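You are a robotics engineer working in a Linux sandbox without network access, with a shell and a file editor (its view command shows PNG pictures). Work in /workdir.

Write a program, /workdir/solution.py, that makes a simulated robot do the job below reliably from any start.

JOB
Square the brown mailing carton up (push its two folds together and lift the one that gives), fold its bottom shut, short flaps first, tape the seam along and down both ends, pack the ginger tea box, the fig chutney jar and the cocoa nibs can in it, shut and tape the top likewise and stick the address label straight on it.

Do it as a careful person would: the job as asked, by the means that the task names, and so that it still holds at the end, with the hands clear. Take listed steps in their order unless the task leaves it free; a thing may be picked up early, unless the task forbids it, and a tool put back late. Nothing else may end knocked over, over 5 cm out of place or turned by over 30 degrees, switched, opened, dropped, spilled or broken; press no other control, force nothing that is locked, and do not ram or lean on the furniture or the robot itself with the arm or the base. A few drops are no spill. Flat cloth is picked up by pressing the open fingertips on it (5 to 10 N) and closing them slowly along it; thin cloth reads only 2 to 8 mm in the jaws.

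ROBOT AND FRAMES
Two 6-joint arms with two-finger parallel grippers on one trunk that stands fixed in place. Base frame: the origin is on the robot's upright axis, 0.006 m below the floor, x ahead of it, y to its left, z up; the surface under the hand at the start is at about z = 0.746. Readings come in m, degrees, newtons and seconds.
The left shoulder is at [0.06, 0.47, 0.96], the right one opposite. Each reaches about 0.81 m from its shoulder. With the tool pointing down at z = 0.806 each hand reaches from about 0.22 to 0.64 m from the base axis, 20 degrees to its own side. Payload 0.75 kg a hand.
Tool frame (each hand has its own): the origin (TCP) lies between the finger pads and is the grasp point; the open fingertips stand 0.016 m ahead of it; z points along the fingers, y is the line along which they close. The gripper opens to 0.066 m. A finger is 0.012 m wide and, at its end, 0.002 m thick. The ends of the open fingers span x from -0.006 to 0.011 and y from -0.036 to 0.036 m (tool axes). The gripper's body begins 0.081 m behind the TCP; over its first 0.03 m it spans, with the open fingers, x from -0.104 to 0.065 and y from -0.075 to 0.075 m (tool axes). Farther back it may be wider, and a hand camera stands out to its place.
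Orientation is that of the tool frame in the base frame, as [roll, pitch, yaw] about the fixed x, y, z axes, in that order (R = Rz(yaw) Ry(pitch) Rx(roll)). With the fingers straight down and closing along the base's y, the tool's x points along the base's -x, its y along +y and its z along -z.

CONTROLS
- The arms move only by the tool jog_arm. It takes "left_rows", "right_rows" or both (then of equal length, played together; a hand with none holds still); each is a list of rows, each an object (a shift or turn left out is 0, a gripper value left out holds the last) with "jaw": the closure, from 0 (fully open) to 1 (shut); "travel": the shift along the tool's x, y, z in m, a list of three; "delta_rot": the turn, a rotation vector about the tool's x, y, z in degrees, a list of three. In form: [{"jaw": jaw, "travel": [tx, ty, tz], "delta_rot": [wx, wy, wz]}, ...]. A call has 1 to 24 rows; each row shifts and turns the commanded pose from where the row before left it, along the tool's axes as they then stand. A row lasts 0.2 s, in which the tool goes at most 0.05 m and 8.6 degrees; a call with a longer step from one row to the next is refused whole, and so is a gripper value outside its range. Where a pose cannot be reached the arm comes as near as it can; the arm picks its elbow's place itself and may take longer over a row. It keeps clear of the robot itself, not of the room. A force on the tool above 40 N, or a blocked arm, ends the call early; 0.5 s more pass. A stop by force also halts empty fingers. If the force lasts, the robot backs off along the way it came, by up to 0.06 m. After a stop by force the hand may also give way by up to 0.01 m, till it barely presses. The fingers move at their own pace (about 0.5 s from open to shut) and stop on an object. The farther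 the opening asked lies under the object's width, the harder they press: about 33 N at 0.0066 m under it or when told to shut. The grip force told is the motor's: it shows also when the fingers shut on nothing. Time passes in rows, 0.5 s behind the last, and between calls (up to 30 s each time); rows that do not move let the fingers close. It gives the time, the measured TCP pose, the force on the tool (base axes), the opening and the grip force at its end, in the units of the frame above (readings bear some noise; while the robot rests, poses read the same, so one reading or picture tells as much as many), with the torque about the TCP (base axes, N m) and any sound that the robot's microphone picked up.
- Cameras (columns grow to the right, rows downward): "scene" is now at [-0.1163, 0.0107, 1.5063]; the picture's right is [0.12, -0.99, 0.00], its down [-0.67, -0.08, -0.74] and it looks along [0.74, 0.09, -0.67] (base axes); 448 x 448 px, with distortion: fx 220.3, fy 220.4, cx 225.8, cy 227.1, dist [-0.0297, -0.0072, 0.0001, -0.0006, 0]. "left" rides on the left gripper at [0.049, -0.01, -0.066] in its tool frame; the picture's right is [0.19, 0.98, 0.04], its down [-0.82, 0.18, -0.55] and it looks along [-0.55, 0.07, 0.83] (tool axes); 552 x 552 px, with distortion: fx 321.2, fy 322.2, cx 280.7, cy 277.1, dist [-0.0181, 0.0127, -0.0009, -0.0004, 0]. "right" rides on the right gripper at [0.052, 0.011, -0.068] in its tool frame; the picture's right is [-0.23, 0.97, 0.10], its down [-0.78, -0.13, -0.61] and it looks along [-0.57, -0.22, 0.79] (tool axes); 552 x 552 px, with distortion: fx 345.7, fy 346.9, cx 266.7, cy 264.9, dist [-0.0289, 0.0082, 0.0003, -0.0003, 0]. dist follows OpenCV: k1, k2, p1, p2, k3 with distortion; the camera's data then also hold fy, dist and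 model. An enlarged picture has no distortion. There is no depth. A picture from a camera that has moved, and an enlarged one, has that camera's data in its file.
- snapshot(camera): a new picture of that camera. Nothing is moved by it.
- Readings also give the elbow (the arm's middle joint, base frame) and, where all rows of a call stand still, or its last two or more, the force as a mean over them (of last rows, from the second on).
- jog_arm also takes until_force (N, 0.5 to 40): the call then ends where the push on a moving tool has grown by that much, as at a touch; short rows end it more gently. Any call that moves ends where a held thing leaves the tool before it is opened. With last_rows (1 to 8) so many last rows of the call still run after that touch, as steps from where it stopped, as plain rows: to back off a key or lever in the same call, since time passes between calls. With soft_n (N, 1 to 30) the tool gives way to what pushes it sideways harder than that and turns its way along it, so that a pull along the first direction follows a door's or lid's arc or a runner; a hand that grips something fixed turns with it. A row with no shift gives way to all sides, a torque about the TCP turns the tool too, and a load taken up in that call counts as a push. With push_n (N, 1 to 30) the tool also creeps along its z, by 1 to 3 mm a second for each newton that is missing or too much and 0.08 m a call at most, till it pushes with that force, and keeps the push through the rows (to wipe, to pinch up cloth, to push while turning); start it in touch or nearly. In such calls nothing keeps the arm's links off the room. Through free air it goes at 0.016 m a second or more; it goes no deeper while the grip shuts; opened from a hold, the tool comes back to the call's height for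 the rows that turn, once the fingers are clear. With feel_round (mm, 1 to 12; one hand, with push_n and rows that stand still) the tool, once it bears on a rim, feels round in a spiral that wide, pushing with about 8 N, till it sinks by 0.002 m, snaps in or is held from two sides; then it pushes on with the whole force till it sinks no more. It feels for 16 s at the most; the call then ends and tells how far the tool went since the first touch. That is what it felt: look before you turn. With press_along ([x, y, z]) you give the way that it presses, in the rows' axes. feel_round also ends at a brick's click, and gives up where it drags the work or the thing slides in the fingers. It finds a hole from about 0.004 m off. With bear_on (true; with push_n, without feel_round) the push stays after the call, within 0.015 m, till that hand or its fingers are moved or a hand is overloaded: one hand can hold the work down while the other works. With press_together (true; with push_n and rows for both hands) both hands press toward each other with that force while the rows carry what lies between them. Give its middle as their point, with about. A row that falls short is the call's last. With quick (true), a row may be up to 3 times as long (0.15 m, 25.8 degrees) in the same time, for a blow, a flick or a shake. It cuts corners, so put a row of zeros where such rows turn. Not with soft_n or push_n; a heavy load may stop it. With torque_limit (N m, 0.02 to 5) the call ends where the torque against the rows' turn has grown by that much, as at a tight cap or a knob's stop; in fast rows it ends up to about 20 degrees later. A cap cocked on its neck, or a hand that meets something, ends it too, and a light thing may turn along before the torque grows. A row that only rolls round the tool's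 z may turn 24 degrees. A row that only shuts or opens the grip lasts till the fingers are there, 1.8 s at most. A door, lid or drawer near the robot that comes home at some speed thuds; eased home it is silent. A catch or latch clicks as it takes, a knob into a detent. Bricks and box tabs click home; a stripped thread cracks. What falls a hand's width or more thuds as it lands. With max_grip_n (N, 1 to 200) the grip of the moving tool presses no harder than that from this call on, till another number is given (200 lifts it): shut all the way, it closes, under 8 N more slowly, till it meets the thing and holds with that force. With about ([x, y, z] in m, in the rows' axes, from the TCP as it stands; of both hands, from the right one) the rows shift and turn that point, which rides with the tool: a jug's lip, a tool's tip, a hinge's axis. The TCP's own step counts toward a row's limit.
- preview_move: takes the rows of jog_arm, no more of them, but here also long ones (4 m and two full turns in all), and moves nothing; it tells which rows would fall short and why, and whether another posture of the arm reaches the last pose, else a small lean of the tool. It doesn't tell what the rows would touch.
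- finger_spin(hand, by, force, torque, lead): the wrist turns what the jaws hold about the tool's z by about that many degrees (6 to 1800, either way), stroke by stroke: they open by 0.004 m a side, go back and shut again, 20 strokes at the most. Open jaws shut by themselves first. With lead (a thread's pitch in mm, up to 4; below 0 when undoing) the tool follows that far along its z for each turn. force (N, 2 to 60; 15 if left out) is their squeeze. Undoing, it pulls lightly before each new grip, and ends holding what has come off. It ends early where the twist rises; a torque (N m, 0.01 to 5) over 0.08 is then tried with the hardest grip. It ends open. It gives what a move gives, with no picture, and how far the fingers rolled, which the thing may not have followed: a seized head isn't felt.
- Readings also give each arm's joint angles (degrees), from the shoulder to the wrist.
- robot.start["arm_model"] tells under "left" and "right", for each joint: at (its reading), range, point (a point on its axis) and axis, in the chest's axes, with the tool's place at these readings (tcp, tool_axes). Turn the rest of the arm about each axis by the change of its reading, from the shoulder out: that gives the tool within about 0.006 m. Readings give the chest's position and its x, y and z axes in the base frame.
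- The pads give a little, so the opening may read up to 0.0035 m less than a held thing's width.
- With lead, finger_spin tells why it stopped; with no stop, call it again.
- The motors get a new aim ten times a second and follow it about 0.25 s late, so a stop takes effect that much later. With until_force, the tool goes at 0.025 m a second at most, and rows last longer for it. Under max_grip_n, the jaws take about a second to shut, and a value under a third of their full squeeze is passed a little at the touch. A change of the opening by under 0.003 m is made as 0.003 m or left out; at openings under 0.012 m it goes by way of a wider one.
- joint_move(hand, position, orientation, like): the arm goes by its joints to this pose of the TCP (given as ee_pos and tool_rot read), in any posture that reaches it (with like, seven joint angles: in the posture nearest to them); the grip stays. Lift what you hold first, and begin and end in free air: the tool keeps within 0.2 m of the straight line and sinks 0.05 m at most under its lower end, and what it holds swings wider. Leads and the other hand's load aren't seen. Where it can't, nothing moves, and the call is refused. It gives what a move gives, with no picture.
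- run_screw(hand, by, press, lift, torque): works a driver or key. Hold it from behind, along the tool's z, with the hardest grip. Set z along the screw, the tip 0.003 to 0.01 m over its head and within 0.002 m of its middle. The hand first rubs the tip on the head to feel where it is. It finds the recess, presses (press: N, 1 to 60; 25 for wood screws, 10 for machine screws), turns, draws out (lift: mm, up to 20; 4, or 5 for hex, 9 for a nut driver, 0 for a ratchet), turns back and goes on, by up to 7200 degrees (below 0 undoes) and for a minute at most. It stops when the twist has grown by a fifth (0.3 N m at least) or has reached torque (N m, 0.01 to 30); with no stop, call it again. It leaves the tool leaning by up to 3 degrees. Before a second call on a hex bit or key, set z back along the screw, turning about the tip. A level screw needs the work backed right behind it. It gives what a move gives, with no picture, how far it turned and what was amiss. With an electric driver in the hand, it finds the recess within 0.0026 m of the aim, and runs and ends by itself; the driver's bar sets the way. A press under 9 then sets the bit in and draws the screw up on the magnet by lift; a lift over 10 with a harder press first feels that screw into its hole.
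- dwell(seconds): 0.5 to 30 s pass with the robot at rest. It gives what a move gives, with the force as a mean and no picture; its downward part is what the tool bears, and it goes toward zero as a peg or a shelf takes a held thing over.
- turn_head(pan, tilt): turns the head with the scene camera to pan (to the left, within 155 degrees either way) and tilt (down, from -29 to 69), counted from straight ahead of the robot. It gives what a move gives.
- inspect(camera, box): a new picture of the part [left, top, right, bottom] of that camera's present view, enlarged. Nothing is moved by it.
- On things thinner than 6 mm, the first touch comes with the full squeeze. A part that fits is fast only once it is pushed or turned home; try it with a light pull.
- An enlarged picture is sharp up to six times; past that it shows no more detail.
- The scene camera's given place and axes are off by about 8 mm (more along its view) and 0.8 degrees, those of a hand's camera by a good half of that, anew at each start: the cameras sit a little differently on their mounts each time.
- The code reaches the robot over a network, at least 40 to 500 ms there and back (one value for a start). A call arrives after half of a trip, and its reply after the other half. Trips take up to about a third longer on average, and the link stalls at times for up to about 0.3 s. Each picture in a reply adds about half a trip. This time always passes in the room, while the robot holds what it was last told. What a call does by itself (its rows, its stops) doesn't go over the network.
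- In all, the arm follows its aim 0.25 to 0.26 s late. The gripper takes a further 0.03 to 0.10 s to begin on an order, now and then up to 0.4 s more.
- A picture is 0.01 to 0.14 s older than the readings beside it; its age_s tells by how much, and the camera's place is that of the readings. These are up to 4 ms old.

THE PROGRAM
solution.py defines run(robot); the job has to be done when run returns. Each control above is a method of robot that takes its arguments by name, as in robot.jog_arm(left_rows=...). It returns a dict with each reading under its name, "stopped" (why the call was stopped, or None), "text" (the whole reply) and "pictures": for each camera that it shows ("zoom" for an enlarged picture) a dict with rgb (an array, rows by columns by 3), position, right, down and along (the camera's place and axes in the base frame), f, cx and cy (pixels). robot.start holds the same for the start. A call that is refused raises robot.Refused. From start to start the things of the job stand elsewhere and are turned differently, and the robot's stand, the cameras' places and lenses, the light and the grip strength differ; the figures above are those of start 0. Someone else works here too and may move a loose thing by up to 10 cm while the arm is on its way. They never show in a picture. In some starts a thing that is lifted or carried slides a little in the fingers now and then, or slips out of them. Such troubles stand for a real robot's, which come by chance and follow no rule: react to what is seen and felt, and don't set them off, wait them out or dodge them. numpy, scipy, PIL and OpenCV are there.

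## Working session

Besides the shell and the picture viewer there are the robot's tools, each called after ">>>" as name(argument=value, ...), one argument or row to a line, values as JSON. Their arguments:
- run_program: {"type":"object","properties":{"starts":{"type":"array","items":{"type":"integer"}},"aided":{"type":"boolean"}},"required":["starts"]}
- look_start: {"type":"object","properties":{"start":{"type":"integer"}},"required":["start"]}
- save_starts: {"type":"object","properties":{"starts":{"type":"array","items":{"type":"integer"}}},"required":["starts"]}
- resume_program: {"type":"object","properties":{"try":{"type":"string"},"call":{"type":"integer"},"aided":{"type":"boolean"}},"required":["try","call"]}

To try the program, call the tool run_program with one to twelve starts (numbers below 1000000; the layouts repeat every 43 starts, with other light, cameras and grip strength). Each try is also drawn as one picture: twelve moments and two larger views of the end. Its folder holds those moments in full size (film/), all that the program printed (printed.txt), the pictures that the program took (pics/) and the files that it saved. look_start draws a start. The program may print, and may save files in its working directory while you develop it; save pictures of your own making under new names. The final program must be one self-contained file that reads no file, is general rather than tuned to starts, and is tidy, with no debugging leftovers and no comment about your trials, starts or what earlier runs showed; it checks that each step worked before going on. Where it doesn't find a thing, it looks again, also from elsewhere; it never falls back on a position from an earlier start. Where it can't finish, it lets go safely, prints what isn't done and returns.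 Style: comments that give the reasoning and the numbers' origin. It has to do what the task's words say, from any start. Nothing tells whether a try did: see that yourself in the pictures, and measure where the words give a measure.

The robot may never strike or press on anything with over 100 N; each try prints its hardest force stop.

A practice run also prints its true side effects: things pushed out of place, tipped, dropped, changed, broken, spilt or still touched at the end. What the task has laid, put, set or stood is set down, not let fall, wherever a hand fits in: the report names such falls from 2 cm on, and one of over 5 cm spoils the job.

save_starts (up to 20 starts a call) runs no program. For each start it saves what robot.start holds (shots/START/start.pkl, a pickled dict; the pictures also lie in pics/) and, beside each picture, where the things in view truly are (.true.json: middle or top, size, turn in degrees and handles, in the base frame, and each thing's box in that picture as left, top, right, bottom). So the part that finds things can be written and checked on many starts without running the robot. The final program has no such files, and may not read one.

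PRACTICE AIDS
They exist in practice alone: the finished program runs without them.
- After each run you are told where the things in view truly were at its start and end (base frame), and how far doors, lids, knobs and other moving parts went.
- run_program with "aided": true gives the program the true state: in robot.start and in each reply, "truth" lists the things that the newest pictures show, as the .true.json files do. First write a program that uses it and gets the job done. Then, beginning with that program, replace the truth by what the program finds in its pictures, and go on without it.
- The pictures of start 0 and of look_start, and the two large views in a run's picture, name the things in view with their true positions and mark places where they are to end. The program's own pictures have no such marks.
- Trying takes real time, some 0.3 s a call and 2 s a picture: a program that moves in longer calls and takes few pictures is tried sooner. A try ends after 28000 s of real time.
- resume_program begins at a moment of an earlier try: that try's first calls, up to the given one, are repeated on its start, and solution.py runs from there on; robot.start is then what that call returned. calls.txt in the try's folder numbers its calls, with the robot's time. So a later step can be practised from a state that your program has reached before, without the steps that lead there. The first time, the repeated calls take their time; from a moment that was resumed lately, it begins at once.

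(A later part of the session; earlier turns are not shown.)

>>> run_program(
  starts=[40,41,42,431,434,437,442,445,448,455],
)

```text
start 40: the program ran to its end; ended at 1401 s after 585 calls; force stops 0; side effects: none; picture: runs/124_start40/film.png
truly, at the start (base frame, m): brown mailing carton middle [0.366, -0.12, 0.742], turned -97.0 degrees; ginger tea box middle [0.246, 0.114, 0.768], turned 123.0 degrees; brown mailing carton inside top [0.322, -0.115, 0.819], turned -97.0 degrees; fig chutney jar middle [0.381, 0.065, 0.773], turned -69.0 degrees; cocoa nibs can middle [0.375, 0.136, 0.775], turned -74.0 degrees; address label middle [0.495, 0.172, 0.815], turned -104.0 degrees; brown mailing carton left wall middle [0.37, -0.085, 0.749], turned to 2.0 degrees (shut 90.0, open 0.0); brown mailing carton left bottom flap middle [0.286, -0.076, 0.749], turned to 0.0 degrees (shut 90.0, open 0.0); brown mailing carton front bottom flap middle [0.278, -0.11, 0.742], turned to 0.0 degrees (shut 90.0, open 0.0); brown mailing carton back wall middle [0.349, -0.269, 0.751], turned to 178.0 degrees (shut 90.0, open 0.0); brown mailing carton left top flap middle [0.455, -0.095, 0.749], turned to 0.0 degrees (shut 90.0, open 0.0); brown mailing carton back bottom flap middle [0.261, -0.259, 0.751], turned to 0.0 degrees (shut 90.0, open 0.0); brown mailing carton front top flap middle [0.455, -0.13, 0.742], turned to 0.0 degrees (shut 90.0, open 0.0); brown mailing carton back top flap middle [0.438, -0.279, 0.751], turned to 0.0 degrees (shut 90.0, open 0.0); label feeder middle [0.52, 0.166, 0.778], turned -104.0 degrees; carton leaflet middle [0.721, -0.235, 0.873], turned -80.0 degrees
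truly, at the end (base frame, m): brown mailing carton middle [0.438, -0.167, 0.793], turned -71.0 degrees; ginger tea box middle [0.395, -0.216, 0.775], turned 6.0 degrees; fig chutney jar middle [0.317, -0.188, 0.779], turned 88.0 degrees; cocoa nibs can middle [0.368, -0.151, 0.782], turned 74.0 degrees; address label middle [0.349, -0.201, 0.845], turned -159.0 degrees; red tape gun middle [0.382, -0.583, 0.769], turned 35.0 degrees
truly, parts that move: brown mailing carton left wall turns from 90 (shut) to 0 (open) degrees: 2 at the start, 2 to 132.6 on the way, 88.4 at the end; brown mailing carton left bottom flap turns from 90 (shut) to 0 (open) degrees: 0 at the start, 0 to 93.1 on the way, 89.7 at the end; brown mailing carton front bottom flap turns from 90 (shut) to 0 (open) degrees: 0 at the start, 0 to 90.3 on the way, 90 at the end; brown mailing carton back wall turns from 90 (shut) to 0 (open) degrees: 178 at the start, 47.4 to 178 on the way, 91.6 at the end; brown mailing carton left top flap turns from 90 (shut) to 0 (open) degrees: 0 at the start, 0 to 95.6 on the way, 89.9 at the end; brown mailing carton back bottom flap turns from 90 (shut) to 0 (open) degrees: 0 at the start, 0 to 90.3 on the way, 90 at the end; brown mailing carton front top flap turns from 90 (shut) to 0 (open) degrees: 0 at the start, -0.6 to 90.3 on the way, 90.2 at the end; brown mailing carton back top flap turns from 90 (shut) to 0 (open) degrees: 0 at the start, -0.2 to 90.3 on the way, 90.2 at the end
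Trying again, as the tape does not stick.
Trying again, as the tape does not run along the seam and down both ends.
The carton is packed, taped and labelled.

start 41: the program ran to its end; ended at 290 s after 103 calls; force stops 0; side effects: none; picture: runs/124_start41/film.png
truly, at the start (base frame, m): brown mailing carton middle [0.487, -0.046, 0.746], turned -77.0 degrees; ginger tea box middle [0.319, 0.234, 0.772], turned 13.0 degrees; brown mailing carton inside top [0.443, -0.056, 0.823], turned -77.0 degrees; fig chutney jar middle [0.449, 0.176, 0.777], turned -71.0 degrees; cocoa nibs can middle [0.41, 0.269, 0.778], turned -94.0 degrees; address label middle [0.536, 0.27, 0.819], turned -78.0 degrees; brown mailing carton left bottom flap middle [0.396, -0.031, 0.752], turned to 0.0 degrees (shut 90.0, open 0.0); brown mailing carton front bottom flap middle [0.4, -0.066, 0.746], turned to 0.0 degrees (shut 90.0, open 0.0); brown mailing carton back bottom flap middle [0.435, -0.212, 0.755], turned to 0.0 degrees (shut 90.0, open 0.0); label feeder middle [0.562, 0.275, 0.782], turned -78.0 degrees; brown mailing carton left wall middle [0.478, -0.012, 0.752], turned to 2.0 degrees (shut 90.0, open 0.0); brown mailing carton back wall middle [0.521, -0.192, 0.755], turned to 178.0 degrees (shut 90.0, open 0.0); brown mailing carton left top flap middle [0.561, 0.008, 0.752], turned to 0.0 degrees (shut 90.0, open 0.0)
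truly, at the end (base frame, m): brown mailing carton middle [0.487, -0.046, 0.746], turned -77.0 degrees; ginger tea box middle [0.319, 0.234, 0.772], turned 13.0 degrees; brown mailing carton inside top [0.443, -0.056, 0.823], turned -77.0 degrees; fig chutney jar middle [0.449, 0.176, 0.777], turned -71.0 degrees; cocoa nibs can middle [0.41, 0.269, 0.778], turned -94.0 degrees; address label middle [0.536, 0.27, 0.819], turned -78.0 degrees; label feeder middle [0.562, 0.275, 0.782], turned -78.0 degrees
truly, parts that move: brown mailing carton left bottom flap turns from 90 (shut) to 0 (open) degrees: 0 at the start, 0 to 0 on the way, 0 at the end; brown mailing carton front bottom flap turns from 90 (shut) to 0 (open) degrees: 0 at the start, 0 to 0 on the way, 0 at the end; brown mailing carton back bottom flap turns from 90 (shut) to 0 (open) degrees: 0 at the start, 0 to 0 on the way, 0 at the end; brown mailing carton left wall turns from 90 (shut) to 0 (open) degrees: 2 at the start, 2 to 2 on the way, 2 at the end; brown mailing carton back wall turns from 90 (shut) to 0 (open) degrees: 178 at the start, 178 to 178 on the way, 178 at the end; brown mailing carton left top flap turns from 90 (shut) to 0 (open) degrees: 0 at the start, 0 to 0 on the way, 0 at the end; brown mailing carton front top flap turns from 90 (shut) to 0 (open) degrees: 0 at the start, 0 to 0 on the way, 0 at the end; brown mailing carton back top flap turns from 90 (shut) to 0 (open) degrees: 0 at the start, 0 to 0 on the way, 0 at the end
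Trying again, as there is no room on the table to work on the carton.
Trying again, as there is no room on the table to work on the carton.
Trying again, as there is no room on the table to work on the carton.
Trying again, as there is no room on the table to work on the carton.
Stopped, as there is no room on the table to work on the carton. Not done: square the carton up, stand it up, fold the bottom shut, tape the bottom, lay the carton down, set it upright, pack the ginger tea box, pack the cocoa nibs can, pack the fig chutney jar, fold the top shut, tape the top, stick the label on, put the tape gun back.

start 42: the program ran to its end; ended at 1578 s after 764 calls; force stops 0; side effects: none; picture: runs/124_start42/film.png
truly, at the start (base frame, m): ginger tea box middle [0.254, 0.011, 0.763], turned -128.0 degrees; brown mailing carton inside top [0.288, -0.317, 0.811], turned -115.0 degrees; fig chutney jar middle [0.321, -0.049, 0.765], turned -81.0 degrees; cocoa nibs can middle [0.343, 0.024, 0.768], turned -85.0 degrees; address label middle [0.451, -0.024, 0.807], turned -105.0 degrees; label feeder middle [0.476, -0.031, 0.77], turned -105.0 degrees; brown mailing carton back top flap middle [0.347, -0.509, 0.743], turned to 0.0 degrees (shut 90.0, open 0.0); brown mailing carton back wall middle [0.266, -0.472, 0.743], turned to 178.0 degrees (shut 90.0, open 0.0); brown mailing carton front top flap middle [0.409, -0.373, 0.734], turned to 0.0 degrees (shut 90.0, open 0.0); brown mailing carton left top flap middle [0.421, -0.339, 0.74], turned to 0.0 degrees (shut 90.0, open 0.0); brown mailing carton left wall middle [0.343, -0.304, 0.74], turned to 2.0 degrees (shut 90.0, open 0.0); brown mailing carton back bottom flap middle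 [0.186, -0.435, 0.743], turned to 0.0 degrees (shut 90.0, open 0.0); brown mailing carton front bottom flap middle [0.248, -0.299, 0.734], turned to 0.0 degrees (shut 90.0, open 0.0); brown mailing carton left bottom flap middle [0.266, -0.269, 0.74], turned to 0.0 degrees (shut 90.0, open 0.0); carton leaflet middle [0.644, -0.397, 0.865], turned -93.0 degrees; red tape gun middle [0.271, -0.741, 0.761], turned -64.0 degrees
truly, at the end (base frame, m): ginger tea box middle [0.314, 0.005, 0.763], turned 60.0 degrees; brown mailing carton inside top [0.288, -0.317, 0.811], turned -115.0 degrees; fig chutney jar middle [0.573, -0.139, 0.765], turned 11.0 degrees; cocoa nibs can middle [0.397, 0.148, 0.768], turned 36.0 degrees; address label middle [0.451, -0.024, 0.807], turned -105.0 degrees; red tape gun middle [0.271, -0.741, 0.761], turned -64.0 degrees; brown mailing carton right top flap middle [0.329, -0.54, 0.737], turned to -0.0 degrees (shut 90.0, open 0.0); brown mailing carton right wall middle [0.252, -0.504, 0.737], turned to 2.0 degrees (shut 90.0, open 0.0); brown mailing carton back top flap middle [0.347, -0.509, 0.743], turned to 0.0 degrees (shut 90.0, open 0.0); brown mailing carton back wall middle [0.266, -0.472, 0.743], turned to 178.0 degrees (shut 90.0, open 0.0); brown mailing carton back bottom flap middle [0.186, -0.435, 0.743], turned to 0.0 degrees (shut 90.0, open 0.0)
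truly, parts that move: brown mailing carton back top flap turns from 90 (shut) to 0 (open) degrees: 0 at the start, 0 to 0 on the way, 0 at the end; brown mailing carton back wall turns from 90 (shut) to 0 (open) degrees: 178 at the start, 178 to 178 on the way, 178 at the end; brown mailing carton front top flap turns from 90 (shut) to 0 (open) degrees: 0 at the start, 0 to 0 on the way, 0 at the end; brown mailing carton left top flap turns from 90 (shut) to 0 (open) degrees: 0 at the start, 0 to 0 on the way, 0 at the end; brown mailing carton left wall turns from 90 (shut) to 0 (open) degrees: 2 at the start, 2 to 2 on the way, 2 at the end; brown mailing carton back bottom flap turns from 90 (shut) to 0 (open) degrees: 0 at the start, 0 to 0 on the way, 0 at the end; brown mailing carton front bottom flap turns from 90 (shut) to 0 (open) degrees: 0 at the start, 0 to 0 on the way, 0 at the end; brown mailing carton left bottom flap turns from 90 (shut) to 0 (open) degrees: 0 at the start, 0 to 0 on the way, 0 at the end
Trying again, as no hand can move the ginger tea box.
Trying again, as no hand can move the ginger tea box.
Trying again, as no hand can move the ginger tea box.
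Trying again, as no hand can move the ginger tea box.
Trying again, as no hand can move the ginger tea box.
Trying again, as no hand can move the ginger tea box.
Trying again, as no hand can move the ginger tea box.
Trying again, as no hand can move the ginger tea box.
Trying again, as no hand can move the ginger tea box.
Trying again, as no hand can move the ginger tea box.
Trying again, as no hand can move the ginger tea box.
Trying again, as no hand can move the ginger tea box.
Trying again, as no hand can move the ginger tea box.
Trying again, as no hand can move the ginger tea box.
Trying again, as no hand can move the ginger tea box.
Trying again, as no hand can move the ginger tea box.
Trying again, as no hand can move the ginger tea box.
Trying again, as no hand can move the ginger tea box.
Trying again, as no hand can move the ginger tea box.
Trying again, as no hand can move the ginger tea box.
Trying again, as no hand can move the ginger tea box.
Trying again, as no hand can move the ginger tea box.
Trying again, as no hand can move the ginger tea box.
Trying again, as no hand can move the ginger tea box.
Stopped, as the right arm cannot reach along its way. Not done: square the carton up, stand it up, fold the bottom shut, tape the bottom, lay the carton down, set it upright, pack the ginger tea box, pack the cocoa nibs can, pack the fig chutney jar, fold the top shut, tape the top, stick the label on, put the tape gun back.

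start 431: the program ran to its end; ended at 1277 s after 505 calls; force stops 0; side effects: none; picture: runs/124_start431/film.png
truly, at the start (base frame, m): brown mailing carton middle [0.405, -0.277, 0.744], turned -91.0 degrees; ginger tea box middle [0.296, 0.013, 0.774], turned -72.0 degrees; brown mailing carton inside top [0.36, -0.277, 0.821], turned -91.0 degrees; fig chutney jar middle [0.393, -0.051, 0.775], turned -123.0 degrees; cocoa nibs can middle [0.431, 0.078, 0.78], turned -90.0 degrees; address label middle [0.521, -0.009, 0.817], turned -107.0 degrees; brown mailing carton back wall middle [0.403, -0.427, 0.753], turned to 178.0 degrees (shut 90.0, open 0.0); brown mailing carton back top flap middle [0.492, -0.428, 0.753], turned to 0.0 degrees (shut 90.0, open 0.0); brown mailing carton back bottom flap middle [0.314, -0.426, 0.753], turned to 0.3 degrees (shut 90.0, open 0.0); brown mailing carton left wall middle [0.405, -0.242, 0.751], turned to 2.0 degrees (shut 90.0, open 0.0); brown mailing carton front top flap middle [0.494, -0.278, 0.744], turned to 0.0 degrees (shut 90.0, open 0.0); brown mailing carton left top flap middle [0.49, -0.243, 0.751], turned to 0.0 degrees (shut 90.0, open 0.0); brown mailing carton front bottom flap middle [0.316, -0.276, 0.744], turned to 0.0 degrees (shut 90.0, open 0.0); brown mailing carton left bottom flap middle [0.32, -0.241, 0.751], turned to 0.0 degrees (shut 90.0, open 0.0); carton leaflet middle [0.701, -0.418, 0.875], turned -94.0 degrees; label feeder middle [0.546, -0.017, 0.78], turned -107.0 degrees
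truly, at the end (base frame, m): brown mailing carton middle [0.422, -0.208, 0.795], turned -75.0 degrees; ginger tea box middle [0.369, -0.25, 0.78], turned 1.0 degrees; fig chutney jar middle [0.3, -0.216, 0.781], turned 91.0 degrees; cocoa nibs can middle [0.353, -0.184, 0.787], turned -67.0 degrees; address label middle [0.332, -0.234, 0.847], turned -162.0 degrees; red tape gun middle [0.363, -0.648, 0.771], turned -61.0 degrees; brown mailing carton right wall middle [0.378, -0.338, 0.795], turned to 88.7 degrees (shut 90.0, open 0.0)
truly, parts that move: brown mailing carton back wall turns from 90 (shut) to 0 (open) degrees: 178 at the start, 46.9 to 178 on the way, 91.3 at the end; brown mailing carton back top flap turns from 90 (shut) to 0 (open) degrees: 0 at the start, 0 to 90.3 on the way, 90.2 at the end; brown mailing carton back bottom flap turns from 90 (shut) to 0 (open) degrees: 0.3 at the start, 0.3 to 90.3 on the way, 90 at the end; brown mailing carton left wall turns from 90 (shut) to 0 (open) degrees: 2 at the start, 2 to 133.1 on the way, 88.7 at the end; brown mailing carton front top flap turns from 90 (shut) to 0 (open) degrees: 0 at the start, 0 to 90.3 on the way, 90.2 at the end; brown mailing carton left top flap turns from 90 (shut) to 0 (open) degrees: 0 at the start, 0 to 95.8 on the way, 89.9 at the end; brown mailing carton front bottom flap turns from 90 (shut) to 0 (open) degrees: 0 at the start, 0 to 90.3 on the way, 90 at the end; brown mailing carton left bottom flap turns from 90 (shut) to 0 (open) degrees: 0 at the start, 0 to 94.9 on the way, 89.7 at the end
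The carton is packed, taped and labelled.

start 434: the program ran to its end; ended at 1337 s after 521 calls; force stops 0; side effects: none; picture: runs/124_start434/film.png
truly, at the start (base frame, m): brown mailing carton middle [0.481, -0.216, 0.746], turned -104.0 degrees; ginger tea box middle [0.374, 0.075, 0.774], turned -54.0 degrees; brown mailing carton inside top [0.438, -0.205, 0.822], turned -104.0 degrees; fig chutney jar middle [0.465, 0.042, 0.777], turned -108.0 degrees; cocoa nibs can middle [0.458, 0.189, 0.782], turned -136.0 degrees; address label middle [0.607, 0.073, 0.819], turned -76.0 degrees; brown mailing carton left bottom flap middle [0.407, -0.162, 0.752], turned to 0.0 degrees (shut 90.0, open 0.0); brown mailing carton front bottom flap middle [0.395, -0.195, 0.746], turned to 0.0 degrees (shut 90.0, open 0.0); brown mailing carton back bottom flap middle [0.359, -0.34, 0.755], turned to 0.0 degrees (shut 90.0, open 0.0); brown mailing carton left wall middle [0.49, -0.182, 0.752], turned to 2.0 degrees (shut 90.0, open 0.0); label feeder middle [0.632, 0.079, 0.781], turned -76.0 degrees; brown mailing carton back wall middle [0.445, -0.362, 0.755], turned to 178.0 degrees (shut 90.0, open 0.0); brown mailing carton left top flap middle [0.572, -0.203, 0.752], turned to 0.0 degrees (shut 90.0, open 0.0); brown mailing carton front top flap middle [0.568, -0.238, 0.746], turned to 0.0 degrees (shut 90.0, open 0.0); brown mailing carton back top flap middle [0.531, -0.383, 0.755], turned to 0.0 degrees (shut 90.0, open 0.0)
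truly, at the end (base frame, m): brown mailing carton middle [0.466, -0.169, 0.796], turned -69.0 degrees; ginger tea box middle [0.423, -0.218, 0.781], turned -173.0 degrees; fig chutney jar middle [0.341, -0.19, 0.782], turned 29.0 degrees; cocoa nibs can middle [0.391, -0.145, 0.789], turned 11.0 degrees; address label middle [0.381, -0.203, 0.849], turned -157.0 degrees; red tape gun middle [0.391, -0.564, 0.773], turned -16.0 degrees
truly, parts that move: brown mailing carton left bottom flap turns from 90 (shut) to 0 (open) degrees: 0 at the start, 0 to 94.6 on the way, 89.7 at the end; brown mailing carton front bottom flap turns from 90 (shut) to 0 (open) degrees: 0 at the start, 0 to 90.3 on the way, 90 at the end; brown mailing carton back bottom flap turns from 90 (shut) to 0 (open) degrees: 0 at the start, 0 to 90.3 on the way, 90 at the end; brown mailing carton left wall turns from 90 (shut) to 0 (open) degrees: 2 at the start, 2 to 133.7 on the way, 89.9 at the end; brown mailing carton back wall turns from 90 (shut) to 0 (open) degrees: 178 at the start, 46.3 to 178 on the way, 90.1 at the end; brown mailing carton left top flap turns from 90 (shut) to 0 (open) degrees: 0 at the start, 0 to 96.4 on the way, 89.9 at the end; brown mailing carton front top flap turns from 90 (shut) to 0 (open) degrees: 0 at the start, -0.5 to 90.3 on the way, 90.2 at the end; brown mailing carton back top flap turns from 90 (shut) to 0 (open) degrees: 0 at the start, -0.9 to 90.3 on the way, 90.2 at the end
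The carton is packed, taped and labelled.

start 437: the program ran to its end; ended at 1097 s after 513 calls; force stops 0; side effects: none; picture: runs/124_start437/film.png
truly, at the start (base frame, m): brown mailing carton middle [0.357, -0.228, 0.748], turned -100.0 degrees; ginger tea box middle [0.3, 0.059, 0.775], turned 54.0 degrees; brown mailing carton inside top [0.313, -0.221, 0.825], turned -100.0 degrees; fig chutney jar middle [0.397, -0.012, 0.78], turned -106.0 degrees; cocoa nibs can middle [0.397, 0.07, 0.782], turned -91.0 degrees; address label middle [0.55, 0.031, 0.822], turned -98.0 degrees; label feeder middle [0.576, 0.028, 0.784], turned -98.0 degrees; brown mailing carton left bottom flap middle [0.279, -0.18, 0.755], turned to 0.0 degrees (shut 90.0, open 0.0); brown mailing carton left wall middle [0.363, -0.194, 0.755], turned to 2.0 degrees (shut 90.0, open 0.0); brown mailing carton left top flap middle [0.446, -0.208, 0.755], turned to 0.0 degrees (shut 90.0, open 0.0); brown mailing carton front bottom flap middle [0.269, -0.214, 0.748], turned to 0.0 degrees (shut 90.0, open 0.0); brown mailing carton front top flap middle [0.444, -0.243, 0.748], turned to 0.0 degrees (shut 90.0, open 0.0); brown mailing carton back wall middle [0.332, -0.376, 0.758], turned to 178.0 degrees (shut 90.0, open 0.0); brown mailing carton back bottom flap middle [0.244, -0.362, 0.758], turned to 0.0 degrees (shut 90.0, open 0.0); brown mailing carton back top flap middle [0.42, -0.391, 0.758], turned to 0.0 degrees (shut 90.0, open 0.0); carton leaflet middle [0.67, -0.384, 0.879], turned -108.0 degrees
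truly, at the end (base frame, m): brown mailing carton middle [0.427, -0.198, 0.799], turned -75.0 degrees; ginger tea box middle [0.379, -0.242, 0.782], turned 3.0 degrees; fig chutney jar middle [0.306, -0.209, 0.785], turned 104.0 degrees; cocoa nibs can middle [0.356, -0.171, 0.789], turned -129.0 degrees; address label middle [0.335, -0.225, 0.852], turned -163.0 degrees; red tape gun middle [0.255, -0.641, 0.776], turned -5.0 degrees
truly, parts that move: brown mailing carton left bottom flap turns from 90 (shut) to 0 (open) degrees: 0 at the start, 0 to 95.2 on the way, 89.7 at the end; brown mailing carton left wall turns from 90 (shut) to 0 (open) degrees: 2 at the start, 2 to 132.9 on the way, 89.9 at the end; brown mailing carton left top flap turns from 90 (shut) to 0 (open) degrees: 0 at the start, 0 to 93.8 on the way, 89.8 at the end; brown mailing carton front bottom flap turns from 90 (shut) to 0 (open) degrees: 0 at the start, 0 to 90.3 on the way, 90 at the end; brown mailing carton front top flap turns from 90 (shut) to 0 (open) degrees: 0 at the start, -0.5 to 90.3 on the way, 90 at the end; brown mailing carton back wall turns from 90 (shut) to 0 (open) degrees: 178 at the start, 47.1 to 178 on the way, 90.1 at the end; brown mailing carton back bottom flap turns from 90 (shut) to 0 (open) degrees: 0 at the start, 0 to 90.3 on the way, 90 at the end; brown mailing carton back top flap turns from 90 (shut) to 0 (open) degrees: 0 at the start, -0.3 to 90.6 on the way, 90.2 at the end
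Trying again, as the right hand has no room or no reach for its way.
The carton is packed, taped and labelled.

start 442: the program ran to its end; ended at 1208 s after 524 calls; force stops 0; side effects: none; picture: runs/124_start442/film.png
truly, at the start (base frame, m): brown mailing carton middle [0.359, -0.319, 0.734], turned -117.0 degrees; ginger tea box middle [0.256, -0.047, 0.764], turned -100.0 degrees; brown mailing carton inside top [0.32, -0.299, 0.811], turned -117.0 degrees; fig chutney jar middle [0.384, -0.118, 0.766], turned -83.0 degrees; cocoa nibs can middle [0.393, 0.036, 0.767], turned -140.0 degrees; address label middle [0.536, -0.073, 0.808], turned -88.0 degrees; brown mailing carton left bottom flap middle [0.3, -0.249, 0.741], turned to 0.0 degrees (shut 90.0, open 0.0); brown mailing carton front bottom flap middle [0.28, -0.279, 0.734], turned to 0.0 degrees (shut 90.0, open 0.0); label feeder middle [0.562, -0.072, 0.77], turned -88.0 degrees; brown mailing carton left wall middle [0.375, -0.288, 0.741], turned to 2.0 degrees (shut 90.0, open 0.0); brown mailing carton back top flap middle [0.37, -0.493, 0.743], turned to 0.0 degrees (shut 90.0, open 0.0); brown mailing carton back wall middle [0.291, -0.453, 0.743], turned to 178.0 degrees (shut 90.0, open 0.0); brown mailing carton front top flap middle [0.438, -0.36, 0.734], turned to 0.0 degrees (shut 90.0, open 0.0); brown mailing carton left top flap middle [0.451, -0.327, 0.741], turned to 0.0 degrees (shut 90.0, open 0.0); brown mailing carton back bottom flap middle [0.212, -0.412, 0.743], turned to 0.0 degrees (shut 90.0, open 0.0); carton leaflet middle [0.669, -0.396, 0.865], turned -106.0 degrees
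truly, at the end (base frame, m): brown mailing carton middle [0.427, -0.201, 0.785], turned -71.0 degrees; ginger tea box middle [0.382, -0.25, 0.77], turned 4.0 degrees; fig chutney jar middle [0.308, -0.221, 0.771], turned -164.0 degrees; cocoa nibs can middle [0.359, -0.18, 0.774], turned -115.0 degrees; address label middle [0.34, -0.234, 0.837], turned -161.0 degrees; red tape gun middle [0.337, -0.733, 0.762], turned -11.0 degrees
truly, parts that move: brown mailing carton left bottom flap turns from 90 (shut) to 0 (open) degrees: 0 at the start, 0 to 98.2 on the way, 89.7 at the end; brown mailing carton front bottom flap turns from 90 (shut) to 0 (open) degrees: 0 at the start, -0.3 to 90.5 on the way, 90 at the end; brown mailing carton left wall turns from 90 (shut) to 0 (open) degrees: 2 at the start, 2 to 129.2 on the way, 87.4 at the end; brown mailing carton back top flap turns from 90 (shut) to 0 (open) degrees: 0 at the start, -0.5 to 90.3 on the way, 90.2 at the end; brown mailing carton back wall turns from 90 (shut) to 0 (open) degrees: 178 at the start, 50.8 to 178 on the way, 92.6 at the end; brown mailing carton front top flap turns from 90 (shut) to 0 (open) degrees: 0 at the start, 0 to 90.3 on the way, 90.2 at the end; brown mailing carton left top flap turns from 90 (shut) to 0 (open) degrees: 0 at the start, 0 to 96.5 on the way, 89.9 at the end; brown mailing carton back bottom flap turns from 90 (shut) to 0 (open) degrees: 0 at the start, -1 to 90.3 on the way, 90 at the end
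The carton is packed, taped and labelled.

start 445: the program ran to its end; ended at 1315 s after 487 calls; force stops 0; side effects: none; picture: runs/124_start445/film.png
truly, at the start (base frame, m): brown mailing carton middle [0.38, -0.234, 0.745], turned -98.0 degrees; ginger tea box middle [0.264, 0.061, 0.772], turned -89.0 degrees; brown mailing carton inside top [0.335, -0.228, 0.822], turned -98.0 degrees; fig chutney jar middle [0.365, 0.007, 0.776], turned -82.0 degrees; cocoa nibs can middle [0.34, 0.11, 0.781], turned -89.0 degrees; address label middle [0.498, 0.045, 0.818], turned -118.0 degrees; label feeder middle [0.521, 0.032, 0.781], turned -118.0 degrees; brown mailing carton left bottom flap middle [0.3, -0.188, 0.751], turned to 0.0 degrees (shut 90.0, open 0.0); brown mailing carton left wall middle [0.384, -0.199, 0.751], turned to 2.0 degrees (shut 90.0, open 0.0); brown mailing carton front bottom flap middle [0.292, -0.222, 0.745], turned to 0.0 degrees (shut 90.0, open 0.0); brown mailing carton left top flap middle [0.469, -0.211, 0.751], turned to 0.0 degrees (shut 90.0, open 0.0); brown mailing carton back bottom flap middle [0.271, -0.37, 0.754], turned to 0.0 degrees (shut 90.0, open 0.0); brown mailing carton back wall middle [0.359, -0.382, 0.754], turned to 178.0 degrees (shut 90.0, open 0.0); brown mailing carton front top flap middle [0.468, -0.246, 0.745], turned to 0.0 degrees (shut 90.0, open 0.0); brown mailing carton back top flap middle [0.447, -0.395, 0.754], turned to 0.0 degrees (shut 90.0, open 0.0); carton leaflet middle [0.648, -0.298, 0.876], turned -97.0 degrees
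truly, at the end (base frame, m): brown mailing carton middle [0.437, -0.198, 0.796], turned -70.0 degrees; ginger tea box middle [0.388, -0.245, 0.778], turned 6.0 degrees; fig chutney jar middle [0.317, -0.218, 0.782], turned 76.0 degrees; cocoa nibs can middle [0.363, -0.175, 0.788], turned -62.0 degrees; address label middle [0.348, -0.229, 0.848], turned -158.0 degrees; red tape gun middle [0.298, -0.71, 0.772], turned -65.0 degrees
truly, parts that move: brown mailing carton left bottom flap turns from 90 (shut) to 0 (open) degrees: 0 at the start, 0 to 95.5 on the way, 89.7 at the end; brown mailing carton left wall turns from 90 (shut) to 0 (open) degrees: 2 at the start, 2 to 133.8 on the way, 88.8 at the end; brown mailing carton front bottom flap turns from 90 (shut) to 0 (open) degrees: 0 at the start, 0 to 90.3 on the way, 90 at the end; brown mailing carton left top flap turns from 90 (shut) to 0 (open) degrees: 0 at the start, 0 to 93.2 on the way, 89.9 at the end; brown mailing carton back bottom flap turns from 90 (shut) to 0 (open) degrees: 0 at the start, 0 to 90.3 on the way, 90 at the end; brown mailing carton back wall turns from 90 (shut) to 0 (open) degrees: 178 at the start, 46.2 to 178 on the way, 91.2 at the end; brown mailing carton front top flap turns from 90 (shut) to 0 (open) degrees: 0 at the start, -0.5 to 90.3 on the way, 90.2 at the end; brown mailing carton back top flap turns from 90 (shut) to 0 (open) degrees: 0 at the start, -0.2 to 90.6 on the way, 90.2 at the end
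The carton is packed, taped and labelled.

start 448: the program ran to its end; ended at 1228 s after 495 calls; force stops 0; side effects: none; picture: runs/124_start448/film.png
truly, at the start (base frame, m): brown mailing carton middle [0.461, -0.124, 0.733], turned -82.0 degrees; ginger tea box middle [0.249, 0.167, 0.76], turned -53.0 degrees; brown mailing carton inside top [0.417, -0.13, 0.809], turned -82.0 degrees; fig chutney jar middle [0.386, 0.117, 0.764], turned -69.0 degrees; cocoa nibs can middle [0.36, 0.197, 0.769], turned -66.0 degrees; address label middle [0.468, 0.205, 0.806], turned -74.0 degrees; brown mailing carton left bottom flap middle [0.372, -0.101, 0.739], turned to 0.0 degrees (shut 90.0, open 0.0); brown mailing carton front bottom flap middle [0.373, -0.137, 0.733], turned to 0.0 degrees (shut 90.0, open 0.0); brown mailing carton left wall middle [0.456, -0.089, 0.739], turned to 2.0 degrees (shut 90.0, open 0.0); brown mailing carton back bottom flap middle [0.395, -0.285, 0.742], turned to 0.0 degrees (shut 90.0, open 0.0); brown mailing carton back wall middle [0.483, -0.272, 0.742], turned to 178.0 degrees (shut 90.0, open 0.0); brown mailing carton left top flap middle [0.54, -0.076, 0.739], turned to 0.0 degrees (shut 90.0, open 0.0); brown mailing carton front top flap middle [0.549, -0.111, 0.733], turned to 0.0 degrees (shut 90.0, open 0.0); brown mailing carton back top flap middle [0.571, -0.259, 0.742], turned to 0.0 degrees (shut 90.0, open 0.0); label feeder middle [0.493, 0.212, 0.768], turned -74.0 degrees; red tape gun middle [0.521, -0.445, 0.76], turned 14.0 degrees
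truly, at the end (base frame, m): brown mailing carton middle [0.456, -0.166, 0.783], turned -70.0 degrees; ginger tea box middle [0.411, -0.213, 0.766], turned 6.0 degrees; fig chutney jar middle [0.336, -0.188, 0.77], turned 29.0 degrees; cocoa nibs can middle [0.383, -0.159, 0.776], turned 111.0 degrees; address label middle [0.363, -0.201, 0.836], turned -160.0 degrees; label feeder middle [0.493, 0.212, 0.768], turned -74.0 degrees
truly, parts that move: brown mailing carton left bottom flap turns from 90 (shut) to 0 (open) degrees: 0 at the start, 0 to 94.9 on the way, 89.7 at the end; brown mailing carton front bottom flap turns from 90 (shut) to 0 (open) degrees: 0 at the start, -0.3 to 90.4 on the way, 90 at the end; brown mailing carton left wall turns from 90 (shut) to 0 (open) degrees: 2 at the start, 2 to 129.2 on the way, 88.2 at the end; brown mailing carton back bottom flap turns from 90 (shut) to 0 (open) degrees: 0 at the start, -1.4 to 90.3 on the way, 90 at the end; brown mailing carton back wall turns from 90 (shut) to 0 (open) degrees: 178 at the start, 50.8 to 178 on the way, 91.8 at the end; brown mailing carton left top flap turns from 90 (shut) to 0 (open) degrees: 0 at the start, 0 to 91 on the way, 89.9 at the end; brown mailing carton front top flap turns from 90 (shut) to 0 (open) degrees: 0 at the start, -0.2 to 90.3 on the way, 90.2 at the end; brown mailing carton back top flap turns from 90 (shut) to 0 (open) degrees: 0 at the start, 0 to 90.4 on the way, 90.2 at the end
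The carton is packed, taped and labelled.

start 455: the program ran to its end; ended at 1422 s after 607 calls; force stops 0; side effects: none; picture: runs/124_start455/film.png
truly, at the start (base frame, m): brown mailing carton middle [0.276, -0.325, 0.747], turned -104.0 degrees; ginger tea box middle [0.218, -0.008, 0.777], turned -91.0 degrees; brown mailing carton inside top [0.233, -0.314, 0.823], turned -104.0 degrees; fig chutney jar middle [0.271, -0.036, 0.778], turned -108.0 degrees; cocoa nibs can middle [0.319, 0.062, 0.784], turned -81.0 degrees; address label middle [0.406, -0.034, 0.82], turned -107.0 degrees; label feeder middle [0.431, -0.042, 0.782], turned -107.0 degrees; carton leaflet middle [0.525, -0.43, 0.878], turned -115.0 degrees; brown mailing carton back top flap middle [0.325, -0.492, 0.756], turned to 0.0 degrees (shut 90.0, open 0.0); brown mailing carton back wall middle [0.239, -0.47, 0.756], turned to 178.0 degrees (shut 90.0, open 0.0); brown mailing carton front top flap middle [0.362, -0.347, 0.747], turned to 0.0 degrees (shut 90.0, open 0.0); brown mailing carton left bottom flap middle [0.203, -0.27, 0.753], turned to 0.0 degrees (shut 90.0, open 0.0); brown mailing carton left wall middle [0.285, -0.291, 0.753], turned to 2.0 degrees (shut 90.0, open 0.0); brown mailing carton left top flap middle [0.367, -0.312, 0.753], turned to 0.0 degrees (shut 90.0, open 0.0); red tape gun middle [0.139, -0.701, 0.774], turned -12.0 degrees
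truly, at the end (base frame, m): brown mailing carton middle [0.406, -0.208, 0.797], turned -76.0 degrees; ginger tea box middle [0.357, -0.25, 0.784], turned -179.0 degrees; fig chutney jar middle [0.282, -0.218, 0.784], turned 135.0 degrees; cocoa nibs can middle [0.342, -0.18, 0.791], turned -31.0 degrees; address label middle [0.313, -0.23, 0.85], turned -165.0 degrees; red tape gun middle [0.139, -0.705, 0.774], turned -16.0 degrees; carton leaflet middle [0.525, -0.43, 0.878], turned -115.0 degrees; brown mailing carton right wall middle [0.36, -0.337, 0.797], turned to 88.1 degrees (shut 90.0, open 0.0)
truly, parts that move: brown mailing carton back top flap turns from 90 (shut) to 0 (open) degrees: 0 at the start, -0.3 to 90.3 on the way, 90.2 at the end; brown mailing carton back wall turns from 90 (shut) to 0 (open) degrees: 178 at the start, 50.3 to 178 on the way, 91.9 at the end; brown mailing carton front top flap turns from 90 (shut) to 0 (open) degrees: 0 at the start, 0 to 90.3 on the way, 90.2 at the end; brown mailing carton left bottom flap turns from 90 (shut) to 0 (open) degrees: 0 at the start, 0 to 96.5 on the way, 89.7 at the end; brown mailing carton left wall turns from 90 (shut) to 0 (open) degrees: 2 at the start, 2 to 129.7 on the way, 88.1 at the end; brown mailing carton left top flap turns from 90 (shut) to 0 (open) degrees: 0 at the start, 0 to 94.9 on the way, 89.9 at the end; brown mailing carton front bottom flap turns from 90 (shut) to 0 (open) degrees: 0 at the start, 0 to 90.3 on the way, 90 at the end; brown mailing carton back bottom flap turns from 90 (shut) to 0 (open) degrees: 0 at the start, -0.3 to 90.3 on the way, 90.2 at the end
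The carton is packed, taped and labelled.
```

View /workdir/runs/124_start41/film.png

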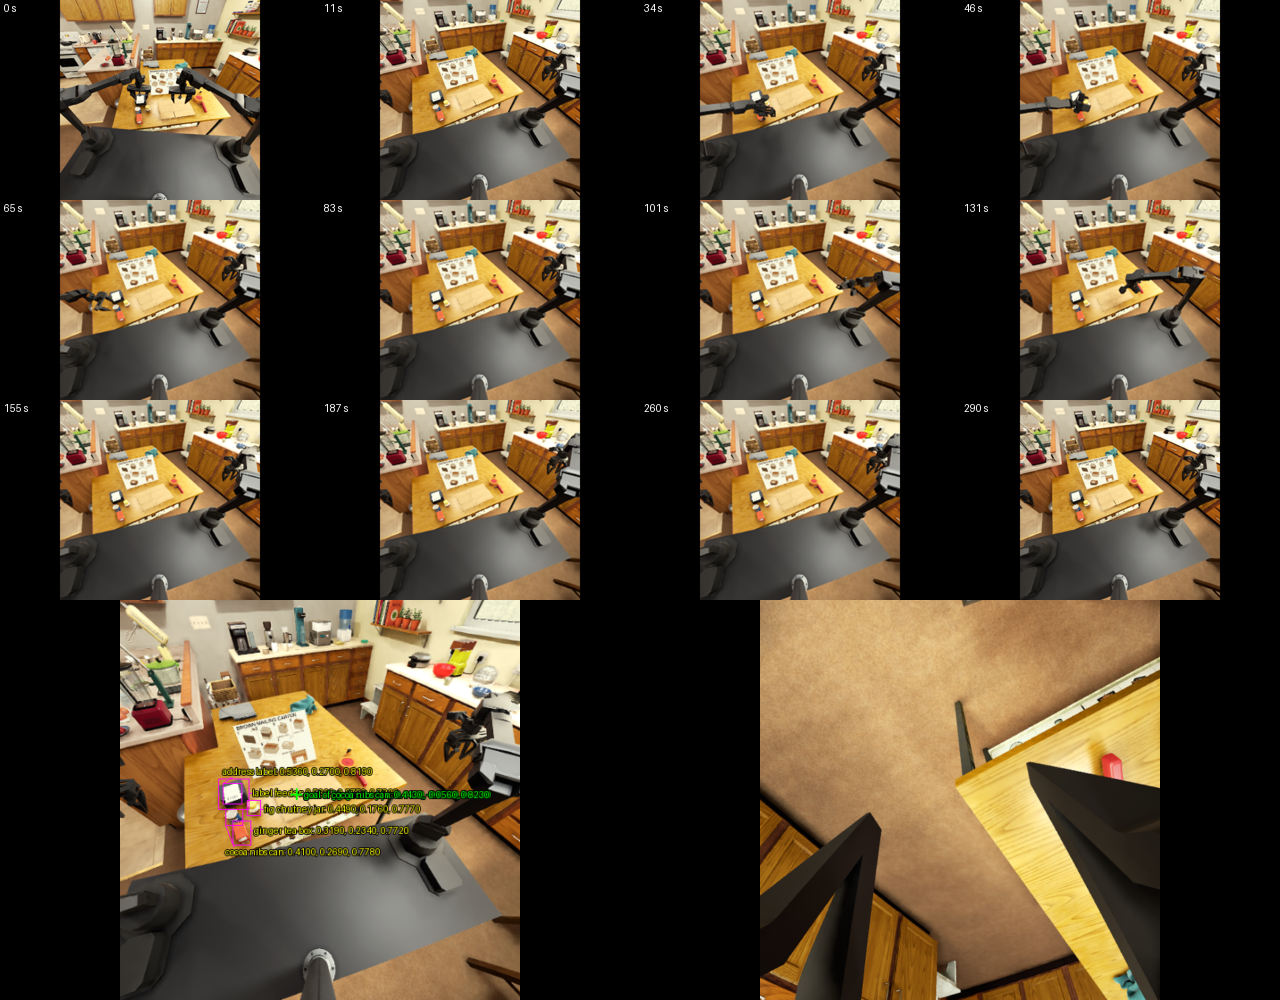

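View /workdir/runs/124_start42/film.png

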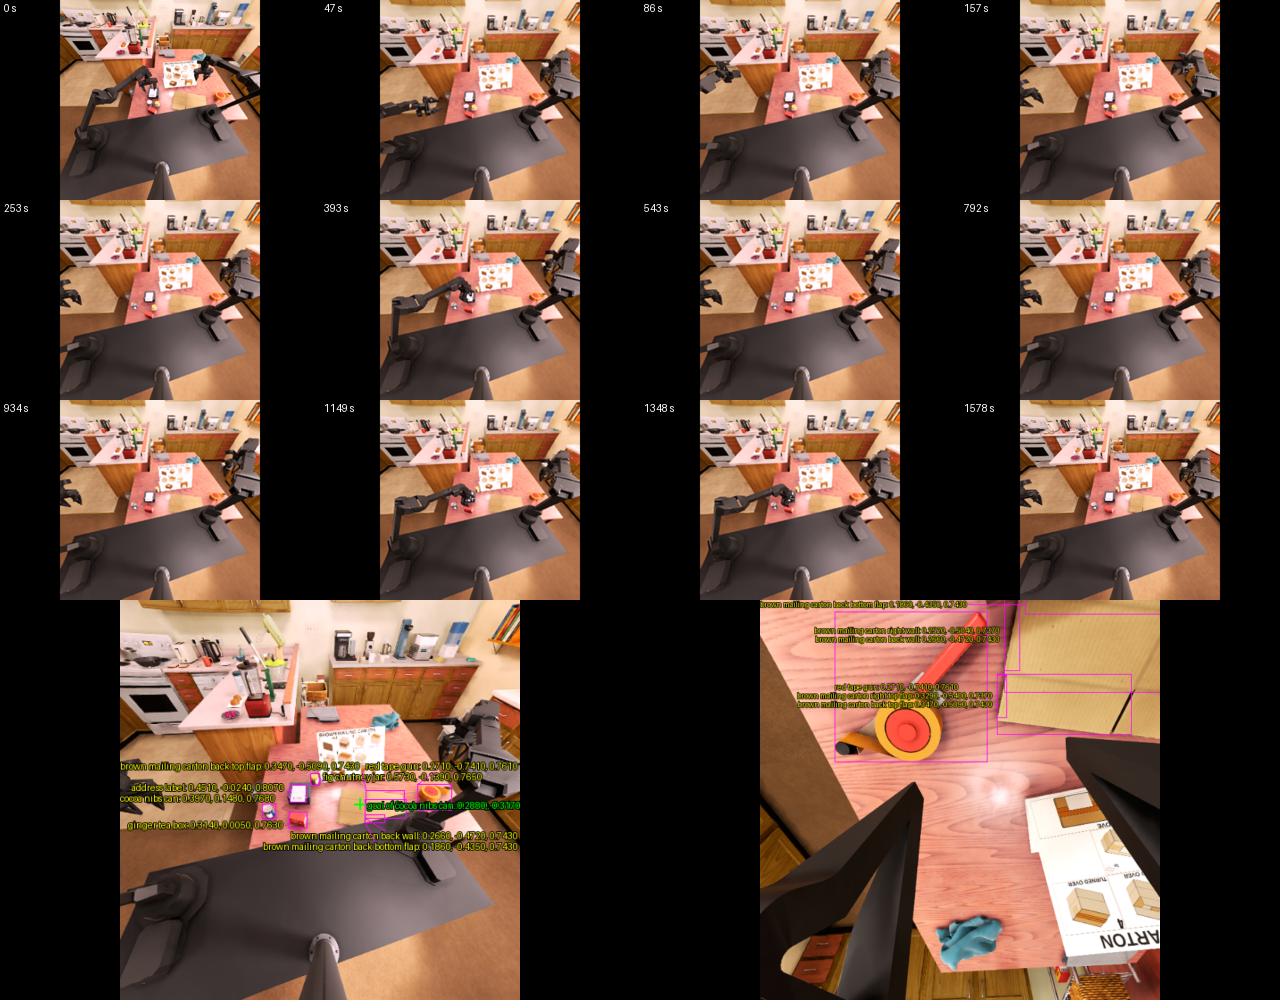

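```bash
cd /workdir && cat tools/synth.py tools/syn.sh tools/x.sh tools/lab.py; ls runs/124_start41 runs/124_start41/pics | head -80; ls /tmp/scene*.pkl | wc -l
```

```text
#!/usr/bin/env python3
# synth.py first last: dry runs on layouts mixed from the known ones
exec(open('/workdir/tools/lab.py').read())
import os,io,contextlib
runs={}
for R in sorted(glob.glob('/workdir/runs/1[12]?_start*')):
    if glob.glob(R+'/ck01_*'): runs[int(R.split('start')[1])%43]=R
J={k:job_of(R) for k,R in runs.items()}; K=sorted(J)
def things(s): return [s.carton,s.gun,s.feeder,s.leaflet,*s.goods]
def frame(s):
    """the table's frame: from the hull's longest edge and the leaflet"""
    P=np.array([t.pose.p[:2] for t in things(s)]); c=P.mean(0); M=(P-c).T@(REF-REF.mean(0)); a=atan2(M[1,0]-M[0,1],M[0,0]+M[1,1]); return standing((*c,s.table),a)
REF=np.mean([[t.pose.p[:2] for t in things(J[k].scene)] for k in K],0)
F={k:frame(J[k].scene) for k in K}
def make(seed):
    r=np.random.default_rng(seed)
    while True:
        a,b,c,d=r.choice(K,4); job=job_of(runs[a]); s=job.scene
        for i,k in ((0,c),(1,d),(2,b),(4,b),(5,b),(6,b)):
            src=things(J[k].scene)[i]; t=things(s)[i]; t.seen=copy.copy(src.seen); t.seen.pose=F[a]@F[k].inverse()@src.pose
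        T=things(s)
        if all(distance_to(T[j].blocks(),points_in(T[i].blocks())).min()>.012 for i in (0,1,3) for j in range(7) if j!=i) and all(distance_to(BODY,points_in(t.blocks())).min()>0 for t in T[2:]) and T[0].pose.p[0]>.27: return job,(a,b,c,d)
if __name__=='__main__':
  for seed in (range(int(sys.argv[1]),int(sys.argv[2])) if sys.argv[1]!='-' else map(int,sys.argv[2:])):
    job,ks=make(seed); import zlib
    os.makedirs('/tmp/syn/%d'%seed,exist_ok=True); os.chdir('/tmp/syn/%d'%seed); open('log.txt','w')
    G=dry.load(); G['STATE']=base64.b64encode(zlib.compress(dumps((job,68,loads(open(glob.glob(runs[ks[0]]+'/ck01_*')[0],'rb').read())[2],1)))); G['VERBOSE']=False
    def before(job,robot): G['TRIES']=5; job.feeder_home=None; job.rig.robot=robot
    G['before']=before; Rb=dry.Stub(G,'16'); o=io.StringIO()
    with contextlib.redirect_stdout(o): G['run'](Rb)
    L=[l for l in o.getvalue().splitlines() if l.startswith(('TROUBLE','Stop','The end')) or 'Error' in l]
    print(seed,*ks,'%ds'%Rb.t,len(L)-1,L[0][8:110] if len(L)>1 else '',L[-1][:110] if L[-1]!='The end' else 'ok',flush=True)
#!/bin/bash
# syn.sh first count
cd /workdir; export OMP_NUM_THREADS=1; h=$(($2/2)); tools/synth.py $1 $(($1+h)) > /tmp/s1.txt 2>&1 & tools/synth.py $(($1+h)) $(($1+$2)) > /tmp/s2.txt 2>&1; wait; cat /tmp/s1.txt /tmp/s2.txt | grep -v " 0  ok" | head -${3:-25}; cat /tmp/s1.txt /tmp/s2.txt | grep -c "ok$"
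#!/bin/bash
# x.sh checkpoint [LAST] < extra code: dev build with extra code, and a dry run
cd /workdir; (cat dev/go.py; echo "LAST = ${2:-99}"; cat) > /tmp/x.py; tools/mk.sh /tmp/x.py $1; OMP_NUM_THREADS=1 tools/dry.py 16 | tail -${3:-3}
import sys,time,pickle; sys.path.insert(0,'/workdir/tools'); import dry
globals().update({k:v for k,v in dry.load().items() if k[:2]!='__' and k!='print'})
ALL='16 2 43 44 89 90 91 92 93 51 9 96 97 55'.split()
def cal(st):
    z,p,R,off=pickle.load(open(f'/tmp/cal{st}.pkl','rb')); return z,Pose(p,R)
def zoom(D,fix,P,r):
    w=View(D['scene'],fix); u,v=w.project(P); h=w.focal*r/((P-w.camera.p)@w.camera.R[:,2]); return View(dry.synth(D,[u-h,v-h,u+h,v+h]),fix)
def sheet(ims,cols,size=None,out='/tmp/m.png'):
    ims=[cv2.resize(i,(size,size),interpolation=cv2.INTER_AREA) if size else i for i in ims]; ims+=[0*ims[0]]*(-len(ims)%cols)
    cv2.imwrite(out,np.vstack([np.hstack(ims[i:i+cols]) for i in range(0,len(ims),cols)])[...,::-1])
def plane(view,F,half,n=448,tick=.02):
    a=np.linspace(-half,half,n); G=np.stack([*np.meshgrid(a,-a),np.zeros((n,n))],-1)
    im=cv2.remap(view.rgb,view.project(F@G).astype(np.float32),None,1)
    for x in np.arange(-20,21)*tick:
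        for y in np.arange(-20,21)*tick: cv2.circle(im,(round((x+half)/2/half*(n-1)),round((half-y)/2/half*(n-1))),3 if x==y==0 else 1,(0,255,0),-1)
    return im
def why(a,way,blocks=None,other=None,**bulk):
    out=[]
    for bend in(1,-1):
        q,m=a.solve(way,bend); span=norm(a.links(q)[1]-a.shoulder.p,axis=1); mo=q-a.offset; tl=np.minimum(mo-JOINT_LOW,JOINT_HIGH-mo); i,j=np.unravel_index(tl.argmin(),tl.shape); c=a.clearance(q,BODY if blocks is None else blocks,other,**bulk)
        out.append((min(m,c.min()),f'bend{bend:+d} span {span.max():.3f}@{span.argmax()} joint{j+1} left {tl.min():.0f}@{i} q5 {np.abs(q[:,4]).min():.0f}@{np.abs(q[:,4]).argmin()} leap {np.abs(np.diff(q,axis=0)).max(initial=0):.0f} clear {c.min():.3f}@{c.argmin()}'))
    return max(out)[1]
import glob,json,re
def view_at(R,n,seat=None):
    calls=[int(l.split()[0]) for l in open(R+'/calls.txt') if l.split()[-1]=='inspect']; f=sorted(glob.glob(R+'/pics/*_zoom.png'),key=lambda f:int(f.split('/')[-1].split('_')[0]))
    assert len(calls)==len(f),(len(calls),len(f)); f=f[calls.index(n)]; d=json.load(open(f[:-3]+'json')); d['rgb']=cv2.imread(f)[...,::-1].copy(); v=View(d)
    if seat: v.camera=v.camera@seat
    return v
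def job_of(R,k=1): return loads(open(glob.glob(R+'/ck%02d_*'%k)[0],'rb').read(),None)[0]
runs/124_start41:
calls.txt
film
film.png
pics
printed.txt
solution.py

runs/124_start41/pics:
000_left.json
000_left.png
000_right.json
000_right.png
000_scene.json
000_scene.png
007_scene.json
007_scene.png
008_zoom.json
008_zoom.png
009_zoom.json
009_zoom.png
010_zoom.json
010_zoom.png
011_zoom.json
011_zoom.png
012_zoom.json
012_zoom.png
013_zoom.json
013_zoom.png
014_zoom.json
014_zoom.png
015_zoom.json
015_zoom.png
019_zoom.json
019_zoom.png
022_zoom.json
022_zoom.png
026_zoom.json
026_zoom.png
029_zoom.json
029_zoom.png
033_zoom.json
033_zoom.png
037_zoom.json
037_zoom.png
043_zoom.json
043_zoom.png
049_zoom.json
049_zoom.png
053_zoom.json
053_zoom.png
056_zoom.json
056_zoom.png
058_zoom.json
058_zoom.png
061_zoom.json
061_zoom.png
065_zoom.json
065_zoom.png
069_zoom.json
069_zoom.png
074_zoom.json
074_zoom.png
076_zoom.json
076_zoom.png
077_zoom.json
077_zoom.png
078_zoom.json
078_zoom.png
079_zoom.json
079_zoom.png
080_zoom.json
080_zoom.png
081_zoom.json
081_zoom.png
082_zoom.json
082_zoom.png
083_zoom.json
083_zoom.png
085_zoom.json
14
```

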